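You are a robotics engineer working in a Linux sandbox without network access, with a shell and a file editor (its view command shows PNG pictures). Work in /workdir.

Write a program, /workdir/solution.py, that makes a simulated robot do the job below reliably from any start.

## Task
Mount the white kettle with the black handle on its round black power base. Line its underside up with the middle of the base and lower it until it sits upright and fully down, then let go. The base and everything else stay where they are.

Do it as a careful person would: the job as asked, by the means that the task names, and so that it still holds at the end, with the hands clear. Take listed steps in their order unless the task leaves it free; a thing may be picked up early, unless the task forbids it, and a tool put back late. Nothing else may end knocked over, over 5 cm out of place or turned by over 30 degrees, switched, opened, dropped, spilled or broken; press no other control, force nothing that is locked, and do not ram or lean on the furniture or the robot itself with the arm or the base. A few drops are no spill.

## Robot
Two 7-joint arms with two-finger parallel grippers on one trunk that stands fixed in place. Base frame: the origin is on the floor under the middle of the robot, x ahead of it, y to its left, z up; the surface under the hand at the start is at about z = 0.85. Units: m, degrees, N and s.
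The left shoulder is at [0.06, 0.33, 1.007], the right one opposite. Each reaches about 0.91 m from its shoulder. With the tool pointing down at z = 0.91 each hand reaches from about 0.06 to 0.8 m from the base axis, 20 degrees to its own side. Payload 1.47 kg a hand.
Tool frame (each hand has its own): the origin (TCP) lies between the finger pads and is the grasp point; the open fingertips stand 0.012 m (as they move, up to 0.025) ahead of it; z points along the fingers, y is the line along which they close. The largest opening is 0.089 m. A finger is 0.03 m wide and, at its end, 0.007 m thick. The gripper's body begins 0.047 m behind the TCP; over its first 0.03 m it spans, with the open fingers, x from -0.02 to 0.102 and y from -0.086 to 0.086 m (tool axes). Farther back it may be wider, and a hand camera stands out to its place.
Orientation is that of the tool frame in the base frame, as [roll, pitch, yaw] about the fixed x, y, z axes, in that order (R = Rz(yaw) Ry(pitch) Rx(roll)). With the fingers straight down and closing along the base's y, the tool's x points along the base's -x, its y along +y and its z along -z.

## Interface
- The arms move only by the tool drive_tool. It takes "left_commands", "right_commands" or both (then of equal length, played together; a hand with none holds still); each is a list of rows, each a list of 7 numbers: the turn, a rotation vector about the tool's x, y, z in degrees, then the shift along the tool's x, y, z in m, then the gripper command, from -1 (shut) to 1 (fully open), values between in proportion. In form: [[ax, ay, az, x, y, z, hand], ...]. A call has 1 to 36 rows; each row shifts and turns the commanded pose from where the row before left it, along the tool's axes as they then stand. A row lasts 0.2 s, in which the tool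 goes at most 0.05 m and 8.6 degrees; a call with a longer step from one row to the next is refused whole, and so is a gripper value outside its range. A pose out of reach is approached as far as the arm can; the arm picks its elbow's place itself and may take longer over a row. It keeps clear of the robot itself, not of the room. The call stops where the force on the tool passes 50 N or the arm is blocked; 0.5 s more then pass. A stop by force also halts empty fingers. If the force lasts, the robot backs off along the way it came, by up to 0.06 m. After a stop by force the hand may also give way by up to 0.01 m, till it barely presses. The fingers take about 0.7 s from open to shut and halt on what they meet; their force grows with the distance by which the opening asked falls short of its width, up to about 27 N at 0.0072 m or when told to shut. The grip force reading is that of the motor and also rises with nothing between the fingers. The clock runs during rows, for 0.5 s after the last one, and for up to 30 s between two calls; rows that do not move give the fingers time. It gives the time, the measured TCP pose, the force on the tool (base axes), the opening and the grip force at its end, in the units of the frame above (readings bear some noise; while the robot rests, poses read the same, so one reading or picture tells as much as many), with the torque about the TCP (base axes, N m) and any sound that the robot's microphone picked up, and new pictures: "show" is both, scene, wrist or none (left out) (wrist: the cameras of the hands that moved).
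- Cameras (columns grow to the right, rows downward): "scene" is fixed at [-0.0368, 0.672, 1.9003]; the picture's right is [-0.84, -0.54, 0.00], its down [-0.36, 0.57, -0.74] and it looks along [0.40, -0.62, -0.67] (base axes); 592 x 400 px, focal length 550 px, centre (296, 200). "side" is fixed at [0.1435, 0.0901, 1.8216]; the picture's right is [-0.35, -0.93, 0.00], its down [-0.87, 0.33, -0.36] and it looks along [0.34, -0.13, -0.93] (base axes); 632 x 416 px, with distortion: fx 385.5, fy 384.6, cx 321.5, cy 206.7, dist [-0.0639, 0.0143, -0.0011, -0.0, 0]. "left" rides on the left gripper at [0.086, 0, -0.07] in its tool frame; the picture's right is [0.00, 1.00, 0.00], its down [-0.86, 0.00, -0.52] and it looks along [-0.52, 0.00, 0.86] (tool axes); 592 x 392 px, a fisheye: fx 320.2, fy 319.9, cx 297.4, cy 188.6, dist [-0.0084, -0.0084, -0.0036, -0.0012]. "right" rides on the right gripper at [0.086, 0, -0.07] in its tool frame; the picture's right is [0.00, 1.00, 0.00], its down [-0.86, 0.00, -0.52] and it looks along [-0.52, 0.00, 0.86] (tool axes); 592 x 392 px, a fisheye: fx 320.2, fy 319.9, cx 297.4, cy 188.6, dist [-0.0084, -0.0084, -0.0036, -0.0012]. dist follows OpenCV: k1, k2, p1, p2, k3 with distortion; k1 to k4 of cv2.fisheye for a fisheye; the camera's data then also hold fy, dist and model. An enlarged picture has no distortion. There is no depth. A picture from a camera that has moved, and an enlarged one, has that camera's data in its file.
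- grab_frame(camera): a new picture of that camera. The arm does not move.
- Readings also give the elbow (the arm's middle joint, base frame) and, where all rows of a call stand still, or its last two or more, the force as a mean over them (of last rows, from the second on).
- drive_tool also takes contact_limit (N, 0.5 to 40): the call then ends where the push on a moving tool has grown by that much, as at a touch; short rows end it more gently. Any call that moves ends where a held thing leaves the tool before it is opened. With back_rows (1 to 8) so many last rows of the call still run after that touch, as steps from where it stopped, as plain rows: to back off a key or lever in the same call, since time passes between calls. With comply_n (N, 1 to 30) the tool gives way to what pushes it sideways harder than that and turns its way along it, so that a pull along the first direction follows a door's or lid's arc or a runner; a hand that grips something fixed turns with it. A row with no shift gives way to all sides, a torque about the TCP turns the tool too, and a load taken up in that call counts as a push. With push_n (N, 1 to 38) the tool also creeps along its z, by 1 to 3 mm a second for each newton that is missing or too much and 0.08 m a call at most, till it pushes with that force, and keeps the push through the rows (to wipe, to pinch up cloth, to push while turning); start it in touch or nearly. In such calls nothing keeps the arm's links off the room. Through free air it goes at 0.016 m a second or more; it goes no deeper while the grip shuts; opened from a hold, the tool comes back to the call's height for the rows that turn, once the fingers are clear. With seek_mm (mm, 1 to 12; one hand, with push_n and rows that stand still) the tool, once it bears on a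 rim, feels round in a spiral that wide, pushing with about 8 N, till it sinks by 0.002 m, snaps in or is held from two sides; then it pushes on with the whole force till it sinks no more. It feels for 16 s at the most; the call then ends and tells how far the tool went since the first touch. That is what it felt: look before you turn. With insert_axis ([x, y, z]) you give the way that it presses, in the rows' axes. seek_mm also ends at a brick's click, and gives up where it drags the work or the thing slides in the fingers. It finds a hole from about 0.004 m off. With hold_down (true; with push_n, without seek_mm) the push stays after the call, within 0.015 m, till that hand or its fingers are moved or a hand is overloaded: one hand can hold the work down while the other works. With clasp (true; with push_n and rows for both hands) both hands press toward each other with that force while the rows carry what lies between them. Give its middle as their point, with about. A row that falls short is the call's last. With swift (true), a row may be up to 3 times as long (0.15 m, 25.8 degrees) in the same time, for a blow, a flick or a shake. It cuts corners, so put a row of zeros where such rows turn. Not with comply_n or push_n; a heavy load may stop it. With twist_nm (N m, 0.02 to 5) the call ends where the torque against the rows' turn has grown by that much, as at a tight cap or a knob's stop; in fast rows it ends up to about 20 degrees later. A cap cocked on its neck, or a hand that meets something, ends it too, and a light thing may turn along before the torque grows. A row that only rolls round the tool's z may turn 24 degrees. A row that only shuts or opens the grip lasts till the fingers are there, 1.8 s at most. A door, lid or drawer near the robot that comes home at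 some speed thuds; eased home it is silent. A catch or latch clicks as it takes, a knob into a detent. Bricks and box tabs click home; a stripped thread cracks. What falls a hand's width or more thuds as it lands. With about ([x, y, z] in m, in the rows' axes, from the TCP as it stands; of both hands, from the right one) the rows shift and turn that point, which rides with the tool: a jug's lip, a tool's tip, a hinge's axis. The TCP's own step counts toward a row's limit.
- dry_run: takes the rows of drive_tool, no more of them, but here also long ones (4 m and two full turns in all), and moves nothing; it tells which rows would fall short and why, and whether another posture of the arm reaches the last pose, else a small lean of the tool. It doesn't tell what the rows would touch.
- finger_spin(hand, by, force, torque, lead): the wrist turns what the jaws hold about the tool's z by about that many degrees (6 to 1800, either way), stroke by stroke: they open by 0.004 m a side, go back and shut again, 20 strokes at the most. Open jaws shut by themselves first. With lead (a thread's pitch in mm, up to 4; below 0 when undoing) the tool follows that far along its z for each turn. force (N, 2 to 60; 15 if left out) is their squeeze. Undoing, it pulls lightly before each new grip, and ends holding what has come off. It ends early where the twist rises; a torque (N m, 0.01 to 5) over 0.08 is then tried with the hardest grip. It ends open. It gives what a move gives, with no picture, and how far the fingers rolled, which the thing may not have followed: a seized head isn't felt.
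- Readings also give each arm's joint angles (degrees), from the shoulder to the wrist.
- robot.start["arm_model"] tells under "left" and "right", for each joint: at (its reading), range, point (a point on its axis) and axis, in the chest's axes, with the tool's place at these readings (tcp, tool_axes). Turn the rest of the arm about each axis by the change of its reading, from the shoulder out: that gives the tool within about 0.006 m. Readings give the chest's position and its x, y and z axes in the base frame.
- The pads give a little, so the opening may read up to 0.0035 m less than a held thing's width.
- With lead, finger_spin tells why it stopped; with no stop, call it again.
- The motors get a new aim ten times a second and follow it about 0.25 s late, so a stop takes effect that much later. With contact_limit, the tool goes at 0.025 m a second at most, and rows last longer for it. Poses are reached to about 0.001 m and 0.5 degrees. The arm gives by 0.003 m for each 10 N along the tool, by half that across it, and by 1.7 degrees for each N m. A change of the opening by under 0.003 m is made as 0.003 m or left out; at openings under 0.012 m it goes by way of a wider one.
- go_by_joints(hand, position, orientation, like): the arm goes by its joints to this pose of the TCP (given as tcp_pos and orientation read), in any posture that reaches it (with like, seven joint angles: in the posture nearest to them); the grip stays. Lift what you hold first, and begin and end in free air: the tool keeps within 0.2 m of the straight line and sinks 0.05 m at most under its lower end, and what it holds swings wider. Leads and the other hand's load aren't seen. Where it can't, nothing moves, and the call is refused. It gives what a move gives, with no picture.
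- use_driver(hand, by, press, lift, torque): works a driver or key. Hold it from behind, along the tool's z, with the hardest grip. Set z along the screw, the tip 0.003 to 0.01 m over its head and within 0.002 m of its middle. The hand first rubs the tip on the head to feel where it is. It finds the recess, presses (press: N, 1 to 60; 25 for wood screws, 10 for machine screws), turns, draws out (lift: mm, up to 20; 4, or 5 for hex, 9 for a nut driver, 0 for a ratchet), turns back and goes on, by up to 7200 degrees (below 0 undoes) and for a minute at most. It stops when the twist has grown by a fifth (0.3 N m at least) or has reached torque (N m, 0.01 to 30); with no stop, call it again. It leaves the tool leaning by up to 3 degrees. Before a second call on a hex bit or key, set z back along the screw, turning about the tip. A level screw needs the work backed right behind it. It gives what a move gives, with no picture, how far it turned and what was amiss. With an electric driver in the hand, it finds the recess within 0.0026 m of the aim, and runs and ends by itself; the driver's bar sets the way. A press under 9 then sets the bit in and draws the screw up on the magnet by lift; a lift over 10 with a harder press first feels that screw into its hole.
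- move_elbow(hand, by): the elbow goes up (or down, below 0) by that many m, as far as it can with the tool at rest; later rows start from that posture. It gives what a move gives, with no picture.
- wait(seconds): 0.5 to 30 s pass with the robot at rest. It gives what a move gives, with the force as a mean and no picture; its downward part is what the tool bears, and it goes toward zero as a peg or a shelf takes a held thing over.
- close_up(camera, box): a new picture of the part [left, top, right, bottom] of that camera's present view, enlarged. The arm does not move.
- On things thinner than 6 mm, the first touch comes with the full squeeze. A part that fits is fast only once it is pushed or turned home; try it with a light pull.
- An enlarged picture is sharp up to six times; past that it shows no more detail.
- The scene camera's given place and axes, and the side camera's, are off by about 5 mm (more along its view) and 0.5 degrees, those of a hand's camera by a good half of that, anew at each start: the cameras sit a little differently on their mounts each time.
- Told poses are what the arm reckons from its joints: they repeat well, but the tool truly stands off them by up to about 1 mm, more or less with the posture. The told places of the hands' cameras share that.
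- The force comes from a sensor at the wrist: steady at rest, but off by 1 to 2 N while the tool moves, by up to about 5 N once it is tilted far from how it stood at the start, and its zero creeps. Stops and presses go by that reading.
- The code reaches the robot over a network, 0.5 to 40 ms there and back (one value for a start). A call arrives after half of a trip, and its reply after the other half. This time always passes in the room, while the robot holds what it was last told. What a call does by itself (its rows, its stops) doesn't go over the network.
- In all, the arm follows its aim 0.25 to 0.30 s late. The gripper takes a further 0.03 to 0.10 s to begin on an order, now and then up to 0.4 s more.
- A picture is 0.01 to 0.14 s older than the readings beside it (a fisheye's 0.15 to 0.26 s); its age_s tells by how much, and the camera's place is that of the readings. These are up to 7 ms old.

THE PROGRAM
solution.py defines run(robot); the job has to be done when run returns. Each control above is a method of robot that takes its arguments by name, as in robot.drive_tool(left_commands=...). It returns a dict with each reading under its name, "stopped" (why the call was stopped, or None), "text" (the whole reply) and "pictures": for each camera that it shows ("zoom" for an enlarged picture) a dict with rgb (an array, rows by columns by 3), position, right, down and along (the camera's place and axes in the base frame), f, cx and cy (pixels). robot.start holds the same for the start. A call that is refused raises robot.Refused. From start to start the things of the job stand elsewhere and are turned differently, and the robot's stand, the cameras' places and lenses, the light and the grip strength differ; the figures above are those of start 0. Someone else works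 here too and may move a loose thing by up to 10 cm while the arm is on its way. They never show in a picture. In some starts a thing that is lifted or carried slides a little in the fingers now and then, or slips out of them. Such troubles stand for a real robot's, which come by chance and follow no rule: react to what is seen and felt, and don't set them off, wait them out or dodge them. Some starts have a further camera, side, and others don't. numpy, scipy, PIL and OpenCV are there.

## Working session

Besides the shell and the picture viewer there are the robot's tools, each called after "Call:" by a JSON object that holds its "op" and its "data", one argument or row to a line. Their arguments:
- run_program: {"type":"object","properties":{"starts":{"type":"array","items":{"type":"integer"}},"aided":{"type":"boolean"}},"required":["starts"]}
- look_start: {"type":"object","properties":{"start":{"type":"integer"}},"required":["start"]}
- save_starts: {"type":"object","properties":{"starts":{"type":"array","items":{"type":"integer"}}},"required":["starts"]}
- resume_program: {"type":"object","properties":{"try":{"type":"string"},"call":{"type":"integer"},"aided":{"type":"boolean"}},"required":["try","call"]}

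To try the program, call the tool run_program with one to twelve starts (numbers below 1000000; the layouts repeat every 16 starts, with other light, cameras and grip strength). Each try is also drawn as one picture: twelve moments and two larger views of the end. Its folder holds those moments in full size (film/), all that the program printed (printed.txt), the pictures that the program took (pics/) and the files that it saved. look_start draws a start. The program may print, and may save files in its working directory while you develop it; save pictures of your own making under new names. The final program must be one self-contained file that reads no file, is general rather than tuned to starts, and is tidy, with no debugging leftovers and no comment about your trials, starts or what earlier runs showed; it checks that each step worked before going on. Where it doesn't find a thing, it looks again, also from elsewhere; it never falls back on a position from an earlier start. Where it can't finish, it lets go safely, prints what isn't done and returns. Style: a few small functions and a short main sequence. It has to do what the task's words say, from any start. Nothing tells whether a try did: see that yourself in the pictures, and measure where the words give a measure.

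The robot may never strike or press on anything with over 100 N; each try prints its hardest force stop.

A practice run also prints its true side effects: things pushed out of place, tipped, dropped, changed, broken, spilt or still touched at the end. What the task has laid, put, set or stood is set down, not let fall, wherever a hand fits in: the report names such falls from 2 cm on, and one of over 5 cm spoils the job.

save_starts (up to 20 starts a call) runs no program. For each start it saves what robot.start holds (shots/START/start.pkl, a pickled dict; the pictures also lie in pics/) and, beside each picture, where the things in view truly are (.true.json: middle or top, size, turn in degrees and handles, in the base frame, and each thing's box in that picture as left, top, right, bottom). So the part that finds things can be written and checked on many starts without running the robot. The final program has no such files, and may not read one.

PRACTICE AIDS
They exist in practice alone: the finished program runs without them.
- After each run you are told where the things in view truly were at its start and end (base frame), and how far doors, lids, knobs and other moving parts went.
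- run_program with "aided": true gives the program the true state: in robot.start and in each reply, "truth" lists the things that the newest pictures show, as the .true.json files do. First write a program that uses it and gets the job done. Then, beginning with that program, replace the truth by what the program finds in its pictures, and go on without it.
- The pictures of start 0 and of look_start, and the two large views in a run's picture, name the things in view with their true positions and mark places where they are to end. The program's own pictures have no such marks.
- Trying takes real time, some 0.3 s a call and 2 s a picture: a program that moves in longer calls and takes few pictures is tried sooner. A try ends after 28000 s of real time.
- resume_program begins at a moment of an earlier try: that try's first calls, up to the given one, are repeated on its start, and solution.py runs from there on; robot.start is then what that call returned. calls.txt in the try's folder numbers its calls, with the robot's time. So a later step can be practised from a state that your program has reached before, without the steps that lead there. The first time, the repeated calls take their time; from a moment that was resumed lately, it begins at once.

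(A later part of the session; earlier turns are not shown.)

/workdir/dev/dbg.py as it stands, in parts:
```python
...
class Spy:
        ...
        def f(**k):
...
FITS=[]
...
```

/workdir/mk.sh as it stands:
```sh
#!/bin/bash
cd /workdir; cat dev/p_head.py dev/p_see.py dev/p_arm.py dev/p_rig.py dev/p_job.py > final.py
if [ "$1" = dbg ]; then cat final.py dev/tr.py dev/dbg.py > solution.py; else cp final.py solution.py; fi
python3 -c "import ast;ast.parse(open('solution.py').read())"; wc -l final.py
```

```bash
cd /workdir && cat dev/p_job.py; cat dev/tr.py dev/dbg.py; cat res.sh; cat mont.py
```

```text
# ---------------------------------------------------------------- finding things

SURE = 25  # support that tells a thing from a chance likeness
STANDING = (0.01, 0.01, 0.004, 0.03, 0.03, 0.06)
RESTING = (0.008, 0.008, 0.0003, 0.025, 0.025, 0.06)
HANGING = (0.008, 0.008, 0.012, 0.05, 0.05, 0.08)
LYING = (0.012, 0.012, 0.0003, 0.015, 0.015, 0.3)
# Rounds of lookouts for the left camera, first from the front and then from the side; the right one mirrors them.
LOOKOUTS = [[(0.14, 0.2, 1.33), (0.34, 0.5, 1.35)], [(0.2, 0.28, 1.35), (0.29, 0.45, 1.36)]]
# Jug, bowl and pot: radius and height of the brim, then of the room that each takes up.
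NEIGHBOURS = [(0.06, 0.145, 0.08, 0.145), (0.075, 0.068, 0.075, 0.068), (0.118, 0.19, 0.15, 0.23)]


def middle_of(kettle):
    return kettle[:3, 3] + 0.11 * UP


def at_height(pose, height):
    return frame((COUNTER_Z + height - pose[2, 3]) * UP) @ pose


def go_to_lookout(rig, hand, eye, target):
    """Rise over everything that stands on the counter, then swing the camera to the eye."""
    if rig.tool(hand)[2, 3] < 1.2:
        rig.follow(hand, [at_height(rig.tool(hand), 0.37)])
    q = rig.arms[hand].postures(viewing_pose(np.multiply(eye, [1, OUTWARD[hand], 1]), target), rig.joints(hand))
    costs = swing_cost(rig, hand, q, [(0.6, 0, 0.42, 1.1)]) if len(q) else []
    if not any(rig.swing(hand, q[i]) for i in np.argsort(costs)[:3]):
        raise Trouble(f"the {hand} hand did not reach its lookout")


def find_kettle(rig, views, present):
    rings = [(*ring, height) for height in (0, SEAT_HEIGHT) for ring in find_rings(views, 0.062, BODY_TOP + height, 2)]
    for _, x, y, height in sorted(rings, reverse=True):
        guess = frame([x, y, COUNTER_Z + height])
        zooms = [rig.zoom(hand, view, middle_of(guess), 0.2) for hand, view in present.items()]
        kettle, score = max(fit_any_yaw(zooms, guess, STANDING), key=lambda found: found[1])
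        if score > 2 * SURE:
            return at_height(kettle, height)
    raise Trouble("the kettle was not found")


def fit_base(rig, hand, view, guess, kettle):
    zoom = rig.zoom(hand, view, guess[:3, 3], 0.16)
    zoom.screens = np.vstack([zoom.screens, kettle_balls(kettle)])
    return fit(zoom, guess, base_edges, LYING)


def find_base(rig, views, present, kettle):
    """The base as each of the present views has it, since every camera errs in its own way."""
    for _, x, y in find_rings(views, 0.089, 0.023, 4):
        found = {hand: fit_base(rig, hand, view, frame([x, y, COUNTER_Z]), kettle) for hand, view in present.items()}
        best, score = max(found.values(), key=lambda pair: pair[1])
        if score > SURE:
            return {hand: frame((pose if score > SURE else best)[:3, 3]) for hand, (pose, score) in found.items()}
    raise Trouble("the base was not found")


class Scene:
    """Where the kettle, the base and their tall neighbours were last seen."""

    def __init__(self):
        self.kettle, self.bases, self.posts = None, {}, []

    def survey(self, rig, eyes):
        views = []
        for eye in eyes:
            for hand in OTHER:
                go_to_lookout(rig, hand, eye, (0.53, 0, 0.88))
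            present = {hand: rig.look(hand) for hand in OTHER}
            views += present.values()
        self.kettle = find_kettle(rig, views, present)
        if not any(gap(self.kettle, base) < 0.1 for base in self.bases.values()):
            self.bases = find_base(rig, views, present, self.kettle)
        self.posts = [(x, y, room, COUNTER_Z + top) for radius, height, room, top in NEIGHBOURS
                      for score, x, y in find_rings(views, radius, height, 1) if score > 0.3]

    def follow_base(self, rig, hand, view):
        """Look at the base again, unless the kettle hides it; tells how far it has been moved."""
        old = self.bases[hand]
        if screened(moved(old, circle(0.09, 0.023)), view.eye, np.vstack([view.screens, kettle_balls(self.kettle)])).mean() > 0.25:
            return 0.0
        base, score = fit_base(rig, hand, view, old, self.kettle)
        if score < SURE:
            base = find_base(rig, [view], {hand: view}, self.kettle)[hand]
        self.bases = {name: frame((pose + base - old)[:3, 3]) for name, pose in self.bases.items()}
        return gap(base, old)

    def inspect(self, rig, eye):
        """Look at the mounted kettle from both sides; tells what is still wrong, if anything."""
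        seen = {}
        for hand in OTHER:
            go_to_lookout(rig, hand, eye, middle_of(self.kettle))
        for hand in OTHER:
            zoom = rig.zoom(hand, rig.look(hand), middle_of(self.kettle), 0.19)
            seen[hand], score = fit(zoom, at_height(self.kettle, SEAT_HEIGHT + 0.001), kettle_edges, RESTING)
            if score < SURE:
                raise Trouble("the kettle is not where it was set down")
        self.kettle = nudged(seen["left"], deviation(seen["right"], seen["left"]) / 2)
        if max(gap(seen[hand], self.bases[hand]) for hand in OTHER) > 0.009:
            return "the kettle is not in the middle of the base"
        return "the kettle does not sit level" if tilt_of(self.kettle) > 1.5 else None


# ---------------------------------------------------------------- the job

class Hold:
    """One hand at the kettle's handle, and the other one's camera on the kettle."""

    def __init__(self, rig, scene, hand, grip):
        self.rig, self.scene, self.hand, self.watcher, self.grip = rig, scene, hand, OTHER[hand], grip
        self.rise = 0.0  # how much too high the watcher sees the kettle
        self.way_back = []

    @property
    def base(self):
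        return self.scene.bases[self.watcher]

    def pose(self):
        return self.rig.tool(self.hand) @ np.linalg.inv(self.grip)

    def gripping(self):
        return self.rig.jaws[self.hand] == SHUT and 0.017 < self.rig.state[self.hand + "_gripper_width"] < 0.034

    def move(self, kettle_poses, step=0.005, **limits):
        return self.rig.follow(self.hand, [pose @ self.grip for pose in kettle_poses], step, **limits)

    def watch(self, slack, height=None):
        """See how the kettle lies in the hand now; gives the view."""
        guess = self.pose() if height is None else at_height(self.pose(), height)
        view = self.rig.look_at(self.watcher, middle_of(guess))
        if not self.gripping():
            raise Trouble("the handle is not between the fingers")
        zoom = self.rig.zoom(self.watcher, view, middle_of(guess), 0.19)
        for widening in (1, 2.5):
            kettle, score = fit(zoom, guess, kettle_edges, np.multiply(slack, widening))
            if score > SURE:
                self.scene.kettle, self.grip = kettle, np.linalg.inv(kettle) @ self.rig.tool(self.hand)
                return view
        raise Trouble("the kettle is not seen in the hand")

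    def close(self):
        """Put a finger through the handle and grip its upright."""
        standing = self.scene.kettle
        if self.move([standing], contact_limit=5):
            raise Trouble("the fingers met something beside the handle")
        self.rig.set_jaws(self.hand, SHUT)
        self.watch(STANDING)
        self.rise = self.pose()[2, 3] - standing[2, 3]

    def lower(self, depth):
        """Lower the kettle till it rests on something; tells whether it does."""
        return self.move([frame(-depth * UP) @ self.pose()], step=0.0015, contact_limit=5)

    def touch_down(self):
        """Lower the kettle onto the base and see where it rests."""
        if not self.lower(self.pose()[2, 3] - COUNTER_Z - SEAT_HEIGHT + 0.012):
            raise Trouble("the kettle did not meet the base")
        self.watch(RESTING, SEAT_HEIGHT + 0.0005 + FOOT_RADIUS * np.sin(np.radians(tilt_of(self.pose()))))

    def release(self):
        """Set the kettle down if it still hangs, open the fingers and draw them out of the handle."""
        if self.gripping():
            if self.way_back:
                self.move(self.way_back, contact_limit=8)
            self.lower(0.07)
        for opening in (AJAR, 0.4):
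            self.rig.set_jaws(self.hand, opening)
            if not self.rig.follow(self.hand, [backed_off(self.pose() @ self.grip, 0.07)], 0.005, contact_limit=5):
                break


def approach(rig, scene):
    """Choose the hand and the side of the handle, and bring the open fingers before it."""
    kettle, base = scene.kettle, scene.bases["left"]
    plans = []
    for hand, side, dip in itertools.product(OTHER, (-1, 1), (20, 30, 40)):
        grip = handle_grip(side, np.radians(dip))
        cost, posture = plan_pick(rig, hand, grip, kettle, base, scene.posts)
        plans.append((cost + 0.01 * abs(dip - 30), posture, hand, grip))
    cost, posture, hand, grip = min(plans, key=lambda plan: plan[0])
    if cost > 10 or not rig.swing(hand, posture):
        raise Trouble("no hand gets to the handle")
    rig.set_jaws(hand, AJAR)
    confirm_kettle(rig, scene, hand)
    if rig.follow(hand, [backed_off(scene.kettle @ grip, 0.07)], 0.005, contact_limit=5):
        raise Trouble("the hand met something on its way down")
    confirm_kettle(rig, scene, hand)
    return Hold(rig, scene, hand, grip)


def confirm_kettle(rig, scene, hand):
    kettle, score = fit(rig.look(hand), scene.kettle, kettle_edges, STANDING)
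    if score < SURE or gap(kettle, scene.kettle) > 0.02:
        raise Trouble("the kettle has been moved")
    scene.kettle = at_height(kettle, scene.kettle[2, 3] - COUNTER_Z)


def carry(hold):
    """Lift the kettle and take it over the base in short legs, making up for any slide in the fingers."""
    rig, scene, route = hold.rig, hold.scene, None
    hold.move([at_height(hold.pose(), CARRY_HEIGHT + hold.rise)], step=0.008)
    for _ in range(14):
        view = hold.watch(HANGING)
        if scene.follow_base(rig, hold.watcher, view) > 0.015 or route is None:
            route = plan_carry(rig, hold.hand, rig.joints(hold.hand)[None], scene.kettle, hold.base, hold.grip, scene.posts)[2]
            route = [frame(hold.rise * UP) @ pose for pose in route]
        here = np.argmin([np.linalg.norm(deviation(pose, scene.kettle) * [1, 1, 0, 0, 0, 0.1]) for pose in route])
        hold.way_back = route[here::-1]
        if gap(route[here], route[-1]) < 0.03 and abs(deviation(route[here], route[-1])[5]) < 0.15:
            hold.way_back = []
            return
        hold.move(route[here:here + 5], contact_limit=5)
    raise Trouble("the way to the base is blocked")


def upright(kettle, place):
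    return frame(place, yaw_of(kettle) * UP)


def line_up(hold):
    """Lower the kettle into the middle of the base; where it lands aside, raise it a little and correct."""
    for _ in range(5):
        raised = max(hold.pose()[2, 3], COUNTER_Z + SEAT_HEIGHT + 0.013)
        hold.move([at_height(hold.pose(), raised - COUNTER_Z)])
        hold.move([upright(hold.pose(), [*hold.base[:2, 3], raised])], contact_limit=5)
        hold.touch_down()
        if gap(hold.pose(), hold.base) < 0.003 and tilt_of(hold.pose()) < 2.5:
            return


def slide_in(hold, way):
    """Bring the foot in at a slant, so that its edge pushes a cord that lies in the dish out of the way."""
    def slanted(short, lift):
        toe = hold.base[:3, 3] + (FOOT_RADIUS - short) * way + (SEAT_HEIGHT + lift) * UP
        slant = np.radians(5.5) * np.sqrt(short / 0.03)
        return frame(toe, slant * np.cross(UP, way)) @ upright(hold.pose(), -FOOT_RADIUS * way)

    hold.move([slanted(0.035, 0.015)], contact_limit=5)
    hold.touch_down()
    for short in (0.024, 0.016, 0.01, 0.006, 0.003, 0.001, 0, 0):
        hold.move([slanted(short, 0.0005)], step=0.002, contact_limit=12)
        hold.watch(RESTING)


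def mount(rig, scene):
    propped = gap(scene.kettle, scene.bases["left"]) < 0.015 and tilt_of(scene.kettle) > 1.5
    high_side = -unit(scene.kettle[:3, 2] * [1, 1, 0] + 1e-9)
    hold = approach(rig, scene)
    try:
        hold.close()
        carry(hold)
        if propped:
            slide_in(hold, high_side)
        else:
            line_up(hold)
    finally:
        hold.release()


def run(robot):
    rig, scene, lost = Rig(robot), Scene(), True
    for attempt in range(6):
        eyes = LOOKOUTS[attempt % 2] if lost else eyes
        try:
            if lost:
                scene.survey(rig, eyes)
            mount(rig, scene)
            fault, lost = scene.inspect(rig, eyes[-1]), False
        except Trouble as trouble:
            fault, lost = trouble, True
        if not fault:
            print("The kettle sits on its base.")
            return
        print(f"Attempt {attempt + 1}: {fault}.")
    print("Not done: the kettle does not sit upright and fully down on its base.")


LOCAL={('kettle','centre'):[.028,0,.098],('kettle','handles'):[.1215,0,.113],('kettle lid','centre'):[-.0002,.0005,.199],('kettle lid','handles'):[-.0164,0,.222],('kettle lid','pivot'):[.0581,0,.199],('kettle switch','pivot'):[.0327,-.0626,.022],('kettle switch','centre'):[.0521,-.0965,.022]}
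def true_kettle(truth):
    T={t['name']:t for t in truth}
    pts=[(np.add(v,[.0031,0,0]),np.ravel(T[n][k])[:3]) for (n,k),v in LOCAL.items() if k in T.get(n,{})]
    if 'kettle' not in T or 'centre' not in T['kettle']: return None
    k=T['kettle']
    if k['tilt']==0 and k['foot_top_z'][0] in (.85,.866) or len(pts)<3:
        if k['tilt']>1: return None
        R=frame(turn=np.radians(k['yaw'])*UP)[:3,:3]; a,b=map(np.array,zip(*pts)); return frame((b-a@R.T).mean(0),np.radians(k['yaw'])*UP)
    a,b=map(np.array,zip(*pts)); R=Rotation.align_vectors(b-b.mean(0),a-a.mean(0))[0]
    return frame(b.mean(0)-R.apply(a.mean(0)),R.as_rotvec())
def true_base(truth):
    b=next((t for t in truth if t['name']=='kettle base'),None)
    return b and frame([*(b.get('top') or b['centre'])[:2],.85])


# ---- debug wrapper
import pickle,sys
np.set_printoptions(suppress=True,linewidth=200,precision=1)
class Spy:
    def __init__(s,robot): s.r=robot; s.start=robot.start; s.Refused=robot.Refused; s.truth=robot.start.get('truth',[]); s.K=s.B=None; s.last=robot.start
    def __getattr__(s,n):
        def f(**k):
            r=getattr(s.r,n)(**k)
            if r.get('truth'):
                K=true_kettle(r['truth']) if any(t['name']=='kettle' for t in r['truth']) else None; B=true_base(r['truth'])
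                s.K=K if K is not None else s.K; s.B=B if B is not None else s.B
            if 'time' in r and 'left_force' in r: s.last=r
            if r.get('stopped'):
                h='left' if 'left_commands' in k or k.get('hand')=='left' else 'right'
                if not (k.get('contact_limit') and abs(np.array(k[h+'_commands'])[0,3:6]).max()<.0016): P('   stop',n,str(r['stopped'])[:60],r[h+'_force'])
            return r
        return f
def P(*a): print(*a)
FITS=[]
_fit=fit
def fit(view,guess,outline,slack):
    pose,sc=_fit(view,guess,outline,slack); T=SPY.K if outline is kettle_edges else SPY.B
    FITS.append(dict(pic=view.picture,screens=view.screens,guess=guess,pose=pose,score=sc,truth=T,kettle=outline is kettle_edges,slack=slack,by=sys._getframe(1).f_code.co_name))
    return pose,sc
def st(T=None):
    K,B=SPY.K,SPY.B
    return '' if K is None else f'K-B {((K-B)[:3,3]*1000).round().astype(int)} tilt {tilt_of(K):.1f} yaw {np.degrees(yaw_of(K)):.0f}'
def er(p,T):
    if T is None: return ''
    d=deviation(p,T); return f'e{(d[:3]*1000).round().astype(int)} {np.degrees(np.hypot(*d[3:5])):.1f} {np.degrees(d[5]):.0f}'
def after(obj,name,fn):
    g=obj if isinstance(obj,dict) else None; old=g[name] if g else getattr(obj,name)
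    def new(*a,**k):
        try: r=old(*a,**k)
        except Trouble as t: P(' !',name,t,st(),round(FITS[-1]['score']) if FITS else ''); raise
        fn(r,*a,**k); return r
    if g: g[name]=new
    else: setattr(obj,name,new)
after(Scene,'survey',lambda r,s,*a: P('survey',er(s.kettle,SPY.K),[round(gap(b,SPY.B)*1000) for b in s.bases.values()] if SPY.B is not None else '',np.round(np.array(s.posts)[:,:2]*100).astype(int).tolist(),st()))
after(Scene,'inspect',lambda r,s,*a: P('inspect',r,f'{tilt_of(s.kettle):.1f}',[round(f['score']) for f in FITS[-2:]],[round(gap(f['pose'],s.bases[h])*1000) for f,h in zip(FITS[-2:],OTHER)],st()))
after(globals(),'approach',lambda r,rig,s: P('approach',r.hand,'side',np.sign(r.grip[1,2]),'dip',round(np.degrees(-np.arcsin(r.grip[2,2]))),'cost',round(min(COSTS[-12:]),2),er(s.kettle,SPY.K),round(FITS[-1]['score'])))
COSTS=[]; after(globals(),'plan_pick',lambda r,*a: COSTS.append(r[0]))
def w(r,h,slack,*a):
    f=FITS[-1]; s=h.rig.state; slid=np.linalg.norm(deviation(f['pose'],f['guess'])[:3])
    if VERBOSE or slack is not HANGING or slid>.008 or f['score']<35: P('  ',{STANDING:'st',RESTING:'re',HANGING:'ha'}[slack],round(f['score']),er(f['pose'],SPY.K),st(),'F',np.round(s[h.hand+'_force']).astype(int),round(s[h.hand+'_gripper_width']*1000),f'est {gap(f["pose"],h.base)*1000:.0f}')
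after(Hold,'watch',w)
VERBOSE=True
_run=run
def run(robot):
    global SPY
    SPY=Spy(robot)
    try: _run(SPY)
    finally: P('time',SPY.last['time']); pickle.dump(FITS,open('fits.pkl','wb'))
#!/bin/bash
n=$(ls runs | tail -n 1 | cut -d_ -f1); for d in runs/${n}_*; do echo "## $d"; cat $d/printed.txt; done
import sys,cv2,numpy as np
def mont(files,out,cols=2,scale=1.0):
    ims=[cv2.imread(f) if isinstance(f,str) else f for f in files]
    ims=[i for i in ims if i is not None]
    ims=[cv2.resize(i,None,fx=scale,fy=scale,interpolation=cv2.INTER_CUBIC if scale>1 else cv2.INTER_AREA) for i in ims]
    h=max(i.shape[0] for i in ims);w=max(i.shape[1] for i in ims)
    rows=(len(ims)+cols-1)//cols
    M=np.zeros((rows*h,cols*w,3),np.uint8)
    for n,i in enumerate(ims):
        M[n//cols*h:n//cols*h+i.shape[0],n%cols*w:n%cols*w+i.shape[1]]=i
    cv2.imwrite(out,M)
if __name__=='__main__':
    mont(sys.argv[4:],sys.argv[1],int(sys.argv[2]),float(sys.argv[3]))
```

```bash
cd /workdir && sed -i 's/^VERBOSE=True/VERBOSE=False/' dev/dbg.py && ./mk.sh dbg
```

```text
787 final.py
```

Call:
{"op": "run_program", "data": {
  "starts": [17,19,20,24,25],
  "aided": true
}}

```text
start 17: the program ran to its end; ended at 132 s after 90 calls; force stops 0; side effects: none; picture: runs/017_start17/film.png
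truly, at the start (base frame, m): kettle middle [0.3, 0.052, 0.948], turned -94.0 degrees; kettle base top [0.74, 0.028, 0.867], turned -90.0 degrees; kettle lid middle [0.302, 0.08, 1.049], turned to -0.0 degrees (shut 0.0, open 82.0); measuring jug middle [0.548, -0.165, 0.922], turned -90.0 degrees; kettle switch middle [0.202, 0.034, 0.872], turned to -0.0 degrees (shut 0.0, open 14.0); rice bowl middle [0.565, 0.315, 0.884], turned -90.0 degrees; saucer middle [0.615, 0.167, 0.86], turned -90.0 degrees; electric pot heat dial middle [0.643, -0.33, 0.902], turned to 210.0 degrees (shut 210.0, open 0.0); kitchen scale tare button middle [0.725, 0.221, 0.869], slid to -0.0 (shut 0.0, open 0.002)
truly, at the end (base frame, m): kettle middle [0.712, 0.038, 0.964], turned 154.0 degrees; kettle base top [0.74, 0.028, 0.867], turned -90.0 degrees
truly, parts that move: kettle lid turns from 0 (shut) to 82 (open) degrees: -0 at the start, -0 to -0 on the way, -0 at the end; kettle switch turns from 0 (shut) to 14 (open) degrees: -0 at the start, -0 to -0 on the way, 0 at the end; electric pot heat dial turns from 210 (shut) to 0 (open) degrees: 210 at the start, 210 to 210 on the way, 210 at the end; kitchen scale tare button slides from 0 (shut) to 2 (open) mm: -0 at the start, -0 to -0 on the way, -0 at the end
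survey e[-4 -4  0] 1.1 0 [0, 8] [[55, -15], [56, 31], [78, -33]] K-B [-438   55    0] tilt 0.0 yaw -94
approach right side -1.0 dip 40 cost 0.44 e[1 2 0] 0.2 0 79
   st 92 e[ 2 -1 -1] 0.1 -0 K-B [-438   55    0] tilt 0.0 yaw -94 F [ 0 -1  0] 23 est 439
   re 75 e[2 0 1] 0.8 -0 K-B [ 0 -5 16] tilt 0.0 yaw 154 F [ 0  0 -6] 24 est 5
   re 74 e[2 0 1] 0.7 0 K-B [-1 -2 16] tilt 0.0 yaw 153 F [ 0  0 -6] 23 est 2
inspect None 0.2 [109, 99] [3, 4] K-B [ 0 -4 16] tilt 0.0 yaw 154
The kettle sits on its base.
time 131.9

start 19: the program ran to its end; ended at 122 s after 84 calls; force stops 0; side effects: none; picture: runs/017_start19/film.png
truly, at the start (base frame, m): kettle middle [0.324, -0.01, 0.948], turned -101.0 degrees; kettle base top [0.815, -0.024, 0.869], turned -126.0 degrees; kettle lid middle [0.33, 0.017, 1.049], turned to -0.0 degrees (shut 0.0, open 82.0); measuring jug middle [0.548, -0.215, 0.922], turned -90.0 degrees; kettle switch middle [0.225, -0.015, 0.872], turned to -0.0 degrees (shut 0.0, open 14.0); rice bowl middle [0.565, 0.265, 0.884], turned -90.0 degrees; saucer middle [0.615, 0.117, 0.86], turned -90.0 degrees
truly, at the end (base frame, m): kettle middle [0.794, -0.046, 0.964], turned -134.0 degrees; kettle base top [0.815, -0.024, 0.867], turned -126.0 degrees
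truly, parts that move: kettle lid turns from 0 (shut) to 82 (open) degrees: -0 at the start, -0 to -0 on the way, -0 at the end; kettle switch turns from 0 (shut) to 14 (open) degrees: -0 at the start, -0 to -0 on the way, 0 at the end; electric pot heat dial turns from 210 (shut) to 0 (open) degrees: 210 at the start, 210 to 210 on the way, 210 at the end; kitchen scale tare button slides from 0 (shut) to 2 (open) mm: -0 at the start, -0 to -0 on the way, -0 at the end
survey e[-5 -2  0] 1.0 0 [5, 8] [[54, -20], [56, 26], [77, -38]] K-B [-485   44    0] tilt 0.0 yaw -101
approach left side 1.0 dip 40 cost 0.8 e[1 2 0] 0.3 -1 66
   st 78 e[-4 -2 -4] 0.6 1 K-B [-485   45    0] tilt 0.0 yaw -101 F [0 0 0] 23 est 483
   re 72 e[-9 -2  2] 1.2 0 K-B [ 0  0 16] tilt 0.0 yaw -133 F [ 0  1 -6] 23 est 1
inspect None 0.7 [120, 110] [6, 0] K-B [ 1  0 16] tilt 0.0 yaw -134
The kettle sits on its base.
time 121.5

start 20: the program ran to its end; ended at 222 s after 170 calls; force stops 0; side effects: none; picture: runs/017_start20/film.png
truly, at the start (base frame, m): kettle middle [0.325, 0.141, 0.948], turned -171.0 degrees; kettle base top [0.833, 0.059, 0.867], turned 48.0 degrees; kettle lid middle [0.353, 0.145, 1.049], turned to -0.0 degrees (shut 0.0, open 82.0); kettle switch middle [0.286, 0.233, 0.872], turned to -0.0 degrees (shut 0.0, open 14.0); measuring jug middle [0.548, -0.115, 0.922], turned -90.0 degrees; rice bowl middle [0.565, 0.365, 0.884], turned -90.0 degrees; saucer middle [0.615, 0.217, 0.86], turned -90.0 degrees; kitchen scale tare button middle [0.725, 0.271, 0.869], slid to -0.0 (shut 0.0, open 0.002); electric pot heat dial middle [0.643, -0.28, 0.902], turned to 210.0 degrees (shut 210.0, open 0.0); teaspoon middle [0.535, 0.605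, 0.857], turned -68.0 degrees
truly, at the end (base frame, m): kettle middle [0.815, 0.078, 0.964], turned 130.0 degrees; kettle base top [0.834, 0.058, 0.867], turned 48.0 degrees
truly, parts that move: kettle lid turns from 0 (shut) to 82 (open) degrees: -0 at the start, -0 to -0 on the way, -0 at the end; kettle switch turns from 0 (shut) to 14 (open) degrees: -0 at the start, -0 to -0 on the way, 0 at the end; kitchen scale tare button slides from 0 (shut) to 2 (open) mm: -0 at the start, -0 to -0 on the way, -0 at the end; electric pot heat dial turns from 210 (shut) to 0 (open) degrees: 210 at the start, 210 to 210 on the way, 210 at the end
survey e[4 2 0] 0.5 -0 [3, 5] [[55, -10], [57, 37], [77, -28]] K-B [-477   87    0] tilt 0.0 yaw -171
approach right side -1.0 dip 40 cost 0.36 e[-2  0  0] 0.5 -0 83
   st 124 e[ 4  1 -2] 0.4 -0 K-B [-480   87    0] tilt 0.0 yaw -171 F [-1  0  1] 23 est 485
   re 89 e[ 4  3 -5] 0.6 0 K-B [ 2  3 23] tilt 1.9 yaw 143 F [-1  0 -5] 23 est 5
   re 85 e[ 4  2 -7] 0.7 0 K-B [-1  1 25] tilt 0.7 yaw 144 F [-1 -1 -5] 23 est 2
   stop drive_tool stopped in row 2 (right hand): the force on the tool changed [-0.3, 0.5, 0.3]
inspect the kettle does not sit level 2.3 [132, 101] [3, 4] K-B [-3 -3 19] tilt 2.4 yaw 141
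Attempt 1: the kettle does not sit level.
approach right side -1.0 dip 40 cost 1.02 e[-1  1 -2] 0.6 0 72
   st 89 e[ 3  4 -5] 0.6 0 K-B [-3 -2 20] tilt 2.8 yaw 141 F [0 0 0] 23 est 3
   ha 95 e[ 3  3 -2] 0.9 0 K-B [-10  -9  39] tilt 2.4 yaw 139 F [ 0  0 -9] 23 est 13
   re 93 e[0 6 2] 1.2 -0 K-B [  6 -31  22] tilt 5.1 yaw 140 F [ 0  0 -7] 23 est 30
   re 90 e[-1  6  2] 1.3 0 K-B [  4 -26  22] tilt 4.6 yaw 140 F [ 0  0 -7] 23 est 24
   re 89 e[-1  5  2] 1.4 -0 K-B [  5 -17  21] tilt 3.5 yaw 141 F [ 0  0 -6] 23 est 16
   re 90 e[0 6 2] 1.4 -0 K-B [  4 -11  19] tilt 2.3 yaw 141 F [ 1  0 -6] 23 est 10
   re 89 e[-1  6  2] 1.5 -0 K-B [ 2 -7 19] tilt 2.1 yaw 141 F [ 1  0 -5] 23 est 6
   re 83 e[-1  6  3] 1.9 -0 K-B [ 3 -5 17] tilt 0.9 yaw 140 F [-1 -1 -4] 23 est 3
   re 84 e[-1  6  3] 1.8 -0 K-B [ 3 -4 17] tilt 0.7 yaw 140 F [-1 -1 -4] 23 est 2
   re 84 e[-1  7  3] 1.8 -0 K-B [ 4 -3 17] tilt 0.7 yaw 140 F [-1  0 -1] 23 est 2
   re 85 e[0 6 2] 1.6 -0 K-B [ 4 -4 17] tilt 0.8 yaw 140 F [-1  0  1] 23 est 3
   stop drive_tool stopped in row 3 (right hand): the force on the tool changed [-2.7, 0.0, 1.8]
   stop drive_tool stopped in row 3 (right hand): the force on the tool changed [0.0, 0.3, 0.0]
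inspect None 0.7 [79, 100] [3, 9] K-B [ 1 -4 16] tilt 0.0 yaw 130
The kettle sits on its base.
time 221.9

start 24: the program ran to its end; ended at 130 s after 92 calls; force stops 0; side effects: none; picture: runs/017_start24/film.png
truly, at the start (base frame, m): kettle middle [0.268, 0.08, 0.948], turned 5.0 degrees; kettle base top [0.773, 0.048, 0.867], turned -110.0 degrees; kettle lid middle [0.24, 0.078, 1.049], turned to -0.0 degrees (shut 0.0, open 82.0); measuring jug middle [0.498, -0.115, 0.922], turned -90.0 degrees; kettle switch middle [0.301, -0.014, 0.872], turned to -0.0 degrees (shut 0.0, open 14.0); electric pot heat dial middle [0.593, -0.28, 0.902], turned to 210.0 degrees (shut 210.0, open 0.0); rice bowl middle [0.515, 0.365, 0.884], turned -90.0 degrees; saucer middle [0.565, 0.217, 0.86], turned -90.0 degrees; electric pot lid middle [0.723, -0.28, 1.065], turned -90.0 degrees
truly, at the end (base frame, m): kettle middle [0.751, 0.028, 0.964], turned -139.0 degrees; kettle base top [0.773, 0.048, 0.867], turned -109.0 degrees
truly, parts that move: kettle lid turns from 0 (shut) to 82 (open) degrees: -0 at the start, -0 to -0 on the way, -0 at the end; kettle switch turns from 0 (shut) to 14 (open) degrees: -0 at the start, -0 to -0 on the way, 0 at the end; electric pot heat dial turns from 210 (shut) to 0 (open) degrees: 210 at the start, 210 to 210 on the way, 210 at the end; kitchen scale tare button slides from 0 (shut) to 2 (open) mm: -0 at the start, -0 to -0 on the way, -0 at the end
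survey e[1 0 0] 0.4 1 [2, 3] [[50, -10], [51, 37], [73, -28]] K-B [-536   30    0] tilt 0.0 yaw 5
approach left side 1.0 dip 40 cost 0.69 e[0 0 0] 0.0 0 78
   st 86 e[ 2 -4 -1] 0.4 0 K-B [-535   29    0] tilt 0.0 yaw 5 F [-1  0  0] 23 est 535
   ha 98 e[ 2 -6  0] 0.5 -0 K-B [-533   30   23] tilt 0.3 yaw 6 F [ 0  0 -8] 23 est 533
   re 82 e[-2 -2  1] 0.3 0 K-B [ 6  2 17] tilt 0.0 yaw -139 F [-2 -2 -7] 23 est 3
   re 85 e[-1 -3  1] 0.6 0 K-B [ 2  1 16] tilt 0.4 yaw -139 F [ 0  0 -7] 23 est 1
inspect None 0.2 [122, 115] [7, 1] K-B [ 2  0 16] tilt 0.0 yaw -139
The kettle sits on its base.
time 130.4

start 25: the program ran to its end; ended at 136 s after 92 calls; force stops 0; side effects: none; picture: runs/017_start25/film.png
truly, at the start (base frame, m): kettle middle [0.338, 0.158, 0.948], turned 77.0 degrees; kettle base top [0.846, 0.139, 0.867], turned 179.0 degrees; kettle lid middle [0.331, 0.13, 1.049], turned to -0.0 degrees (shut 0.0, open 82.0); electric pot heat dial middle [0.643, -0.28, 0.902], turned to 210.0 degrees (shut 210.0, open 0.0); measuring jug middle [0.548, -0.115, 0.922], turned -90.0 degrees; kettle switch middle [0.437, 0.16, 0.872], turned to -0.0 degrees (shut 0.0, open 14.0); electric pot lid middle [0.773, -0.28, 1.065], turned -90.0 degrees; electric pot middle [0.773, -0.28, 0.945], turned -90.0 degrees; rice bowl middle [0.565, 0.365, 0.884], turned -90.0 degrees; saucer middle [0.615, 0.217, 0.86], turned -90.0 degrees
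truly, at the end (base frame, m): kettle middle [0.845, 0.109, 0.964], turned -94.0 degrees; kettle base top [0.849, 0.143, 0.867], turned -175.0 degrees
truly, parts that move: kettle lid turns from 0 (shut) to 82 (open) degrees: -0 at the start, -0 to -0 on the way, -0 at the end; electric pot heat dial turns from 210 (shut) to 0 (open) degrees: 210 at the start, 210 to 210 on the way, 210 at the end; kettle switch turns from 0 (shut) to 14 (open) degrees: -0 at the start, -0 to -0 on the way, 0 at the end; kitchen scale tare button slides from 0 (shut) to 2 (open) mm: -0 at the start, -0 to -0 on the way, -0 at the end
survey e[ 7 -7  0] 0.4 0 [5, 10] [[55, -10], [57, 36], [78, -28]] K-B [-515  -12    0] tilt 0.0 yaw 77
approach left side 1.0 dip 40 cost 1.29 e[-2  1  0] 0.2 -0 78
   st 108 e[1 3 3] 0.2 -0 K-B [-514   -9    0] tilt 0.0 yaw 77 F [ 0 -1  0] 23 est 521
   re 37 e[ 9 12 -1] 1.2 1 K-B [ 0  8 19] tilt 1.1 yaw -92 F [-1 -3 -6] 23 est 13
   re 46 e[6 8 0] 0.9 1 K-B [-2 -6 17] tilt 1.0 yaw -93 F [ 1  2 -7] 23 est 2
inspect None 0.1 [115, 86] [9, 1] K-B [-2 -3 16] tilt 0.0 yaw -94
The kettle sits on its base.
time 136.1
```

View /workdir/runs/017_start20/film.png

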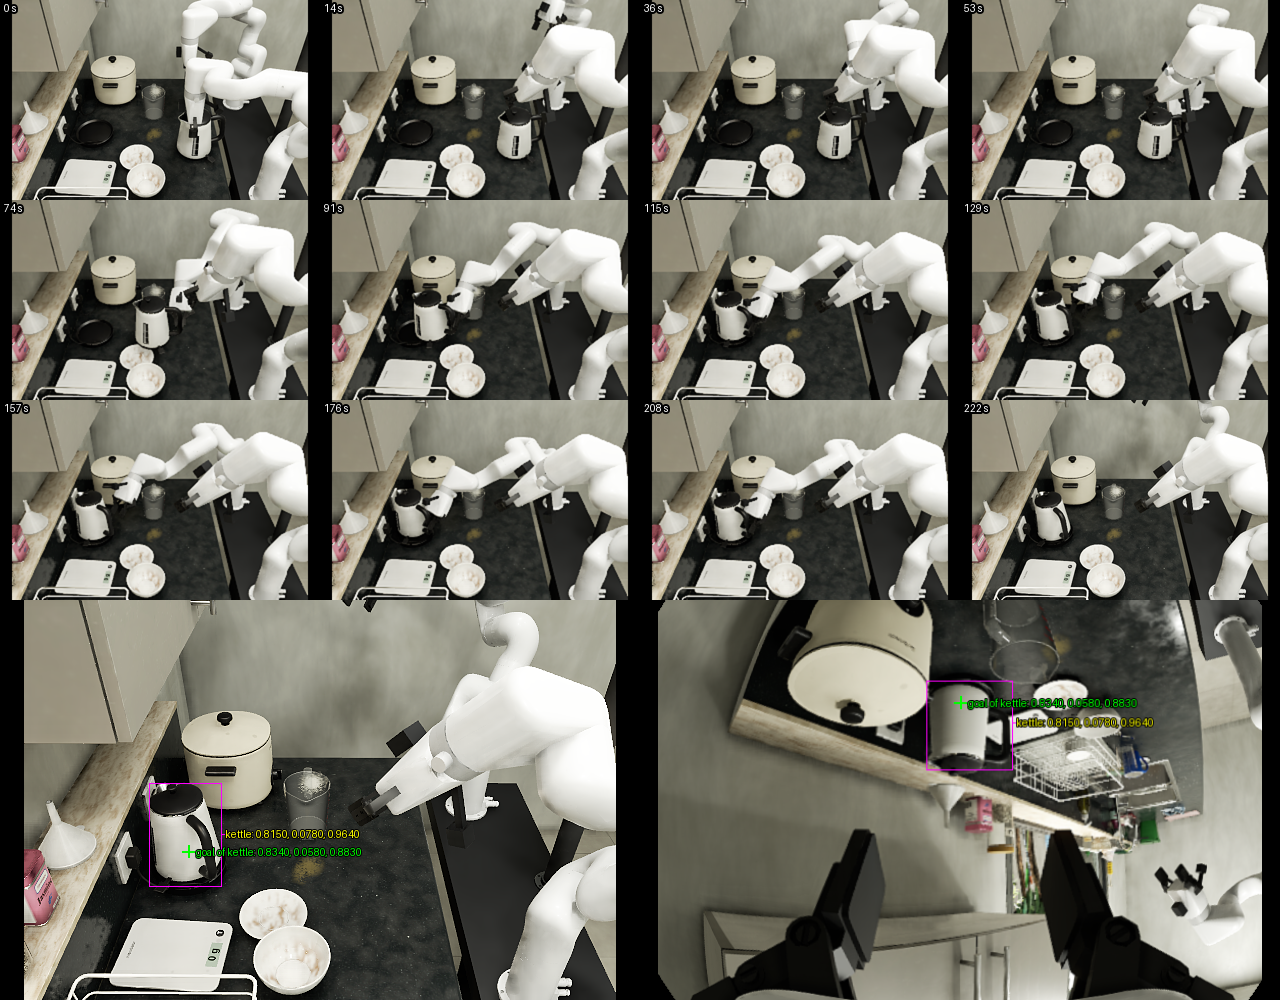

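```bash
cd /workdir && cat runs/017_start20/calls.txt | cut -c1-200 | sed -n 70,100p; echo; cat runs/017_start20/calls.txt | cut -c1-200 | sed -n 150,172p; ls runs/017_start20/pics | head -100 | tr '\n' ' '
```

```text
70 109.7 s grab_frame
71 109.7 s close_up
72 111.3 s drive_tool
73 112.0 s drive_tool
74 115.0 s drive_tool
75 115.7 s drive_tool
76 116.7 s wait
77 116.8 s grab_frame
78 116.8 s close_up
79 119.1 s drive_tool
80 121.7 s drive_tool
81 122.7 s drive_tool
82 125.3 s drive_tool
83 128.9 s drive_tool
84 129.7 s go_by_joints
85 131.8 s drive_tool
86 136.1 s go_by_joints
87 137.1 s wait
88 137.1 s grab_frame
89 137.2 s close_up
90 138.6 s wait
91 138.6 s grab_frame
92 138.6 s close_up
93 146.5 s go_by_joints
94 148.4 s drive_tool
95 149.4 s wait
96 149.4 s grab_frame
97 156.9 s drive_tool
98 157.9 s wait
99 158.0 s grab_frame
100 162.0 s drive_tool

150 200.2 s grab_frame
151 200.2 s close_up
152 201.4 s drive_tool
153 202.2 s drive_tool
154 203.2 s wait
155 203.2 s grab_frame
156 203.3 s close_up
157 205.5 s drive_tool
158 208.1 s drive_tool
159 209.2 s drive_tool
160 211.1 s drive_tool
161 212.2 s drive_tool
162 213.0 s go_by_joints
163 215.4 s drive_tool
164 219.4 s go_by_joints
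165 220.4 s wait
166 220.4 s grab_frame
167 220.5 s close_up
168 221.9 s wait
169 221.9 s grab_frame
170 221.9 s close_up
000_left.json 000_left.png 000_right.json 000_right.png 000_scene.json 000_scene.png 000_side.json 000_side.png 007_left.json 007_left.png 009_right.json 009_right.png 015_left.json 015_left.png 017_right.json 017_right.png 018_zoom.json 018_zoom.png 019_zoom.json 019_zoom.png 020_zoom.json 020_zoom.png 021_zoom.json 021_zoom.png 027_right.json 027_right.png 031_right.json 031_right.png 037_left.json 037_left.png 038_zoom.json 038_zoom.png 043_left.json 043_left.png 044_zoom.json 044_zoom.png 045_zoom.json 045_zoom.png 050_left.json 050_left.png 051_zoom.json 051_zoom.png 052_zoom.json 052_zoom.png 057_left.json 057_left.png 058_zoom.json 058_zoom.png 059_zoom.json 059_zoom.png 064_left.json 064_left.png 065_zoom.json 065_zoom.png 070_left.json 070_left.png 071_zoom.json 071_zoom.png 076_left.json 076_left.png 077_zoom.json 077_zoom.png 084_left.json 084_left.png 085_zoom.json 085_zoom.png 092_left.json 092_left.png 093_zoom.json 093_zoom.png 106_left.json 106_left.png 107_zoom.json 107_zoom.png 109_right.json 109_right.png 110_zoom.json 110_zoom.png 115_right.json 115_right.png 119_right.json 119_right.png 125_left.json 125_left.png 126_zoom.json 126_zoom.png 130_left.json 130_left.png 131_zoom.json 131_zoom.png 137_left.json 137_left.png 138_zoom.json 138_zoom.png 142_left.json 142_left.png 143_zoom.json 143_zoom.png 147_left.json 147_left.png 
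```

```bash
cd /workdir && python3 - <<'E'
s=open('dev/dbg.py').read()
s=s.replace("            if 'time' in r and 'left_force' in r: s.last=r\n","            if 'time' in r and 'left_force' in r: s.last=r\n            LOG.append(dict(name=n,args=k,K=s.K,B=s.B,fresh=bool(r.get('truth')),by=[f.name for f in traceback.extract_stack()[-6:-1]],**{a:b for a,b in r.items() if a not in ('pictures','truth')}))\n")
s=s.replace("import pickle,sys","import pickle,sys,traceback\nLOG=[]")
s=s.replace("pickle.dump(FITS,open('fits.pkl','wb'))","pickle.dump(FITS,open('fits.pkl','wb')); pickle.dump(LOG,open('log.pkl','wb'))")
open('dev/dbg.py','w').write(s)
E
./mk.sh dbg; du -sh runs; df -h . | tail -1
```

```text
787 final.py
1.1G	runs
/dev/vda        252G  2.6G   79G   4% /
```

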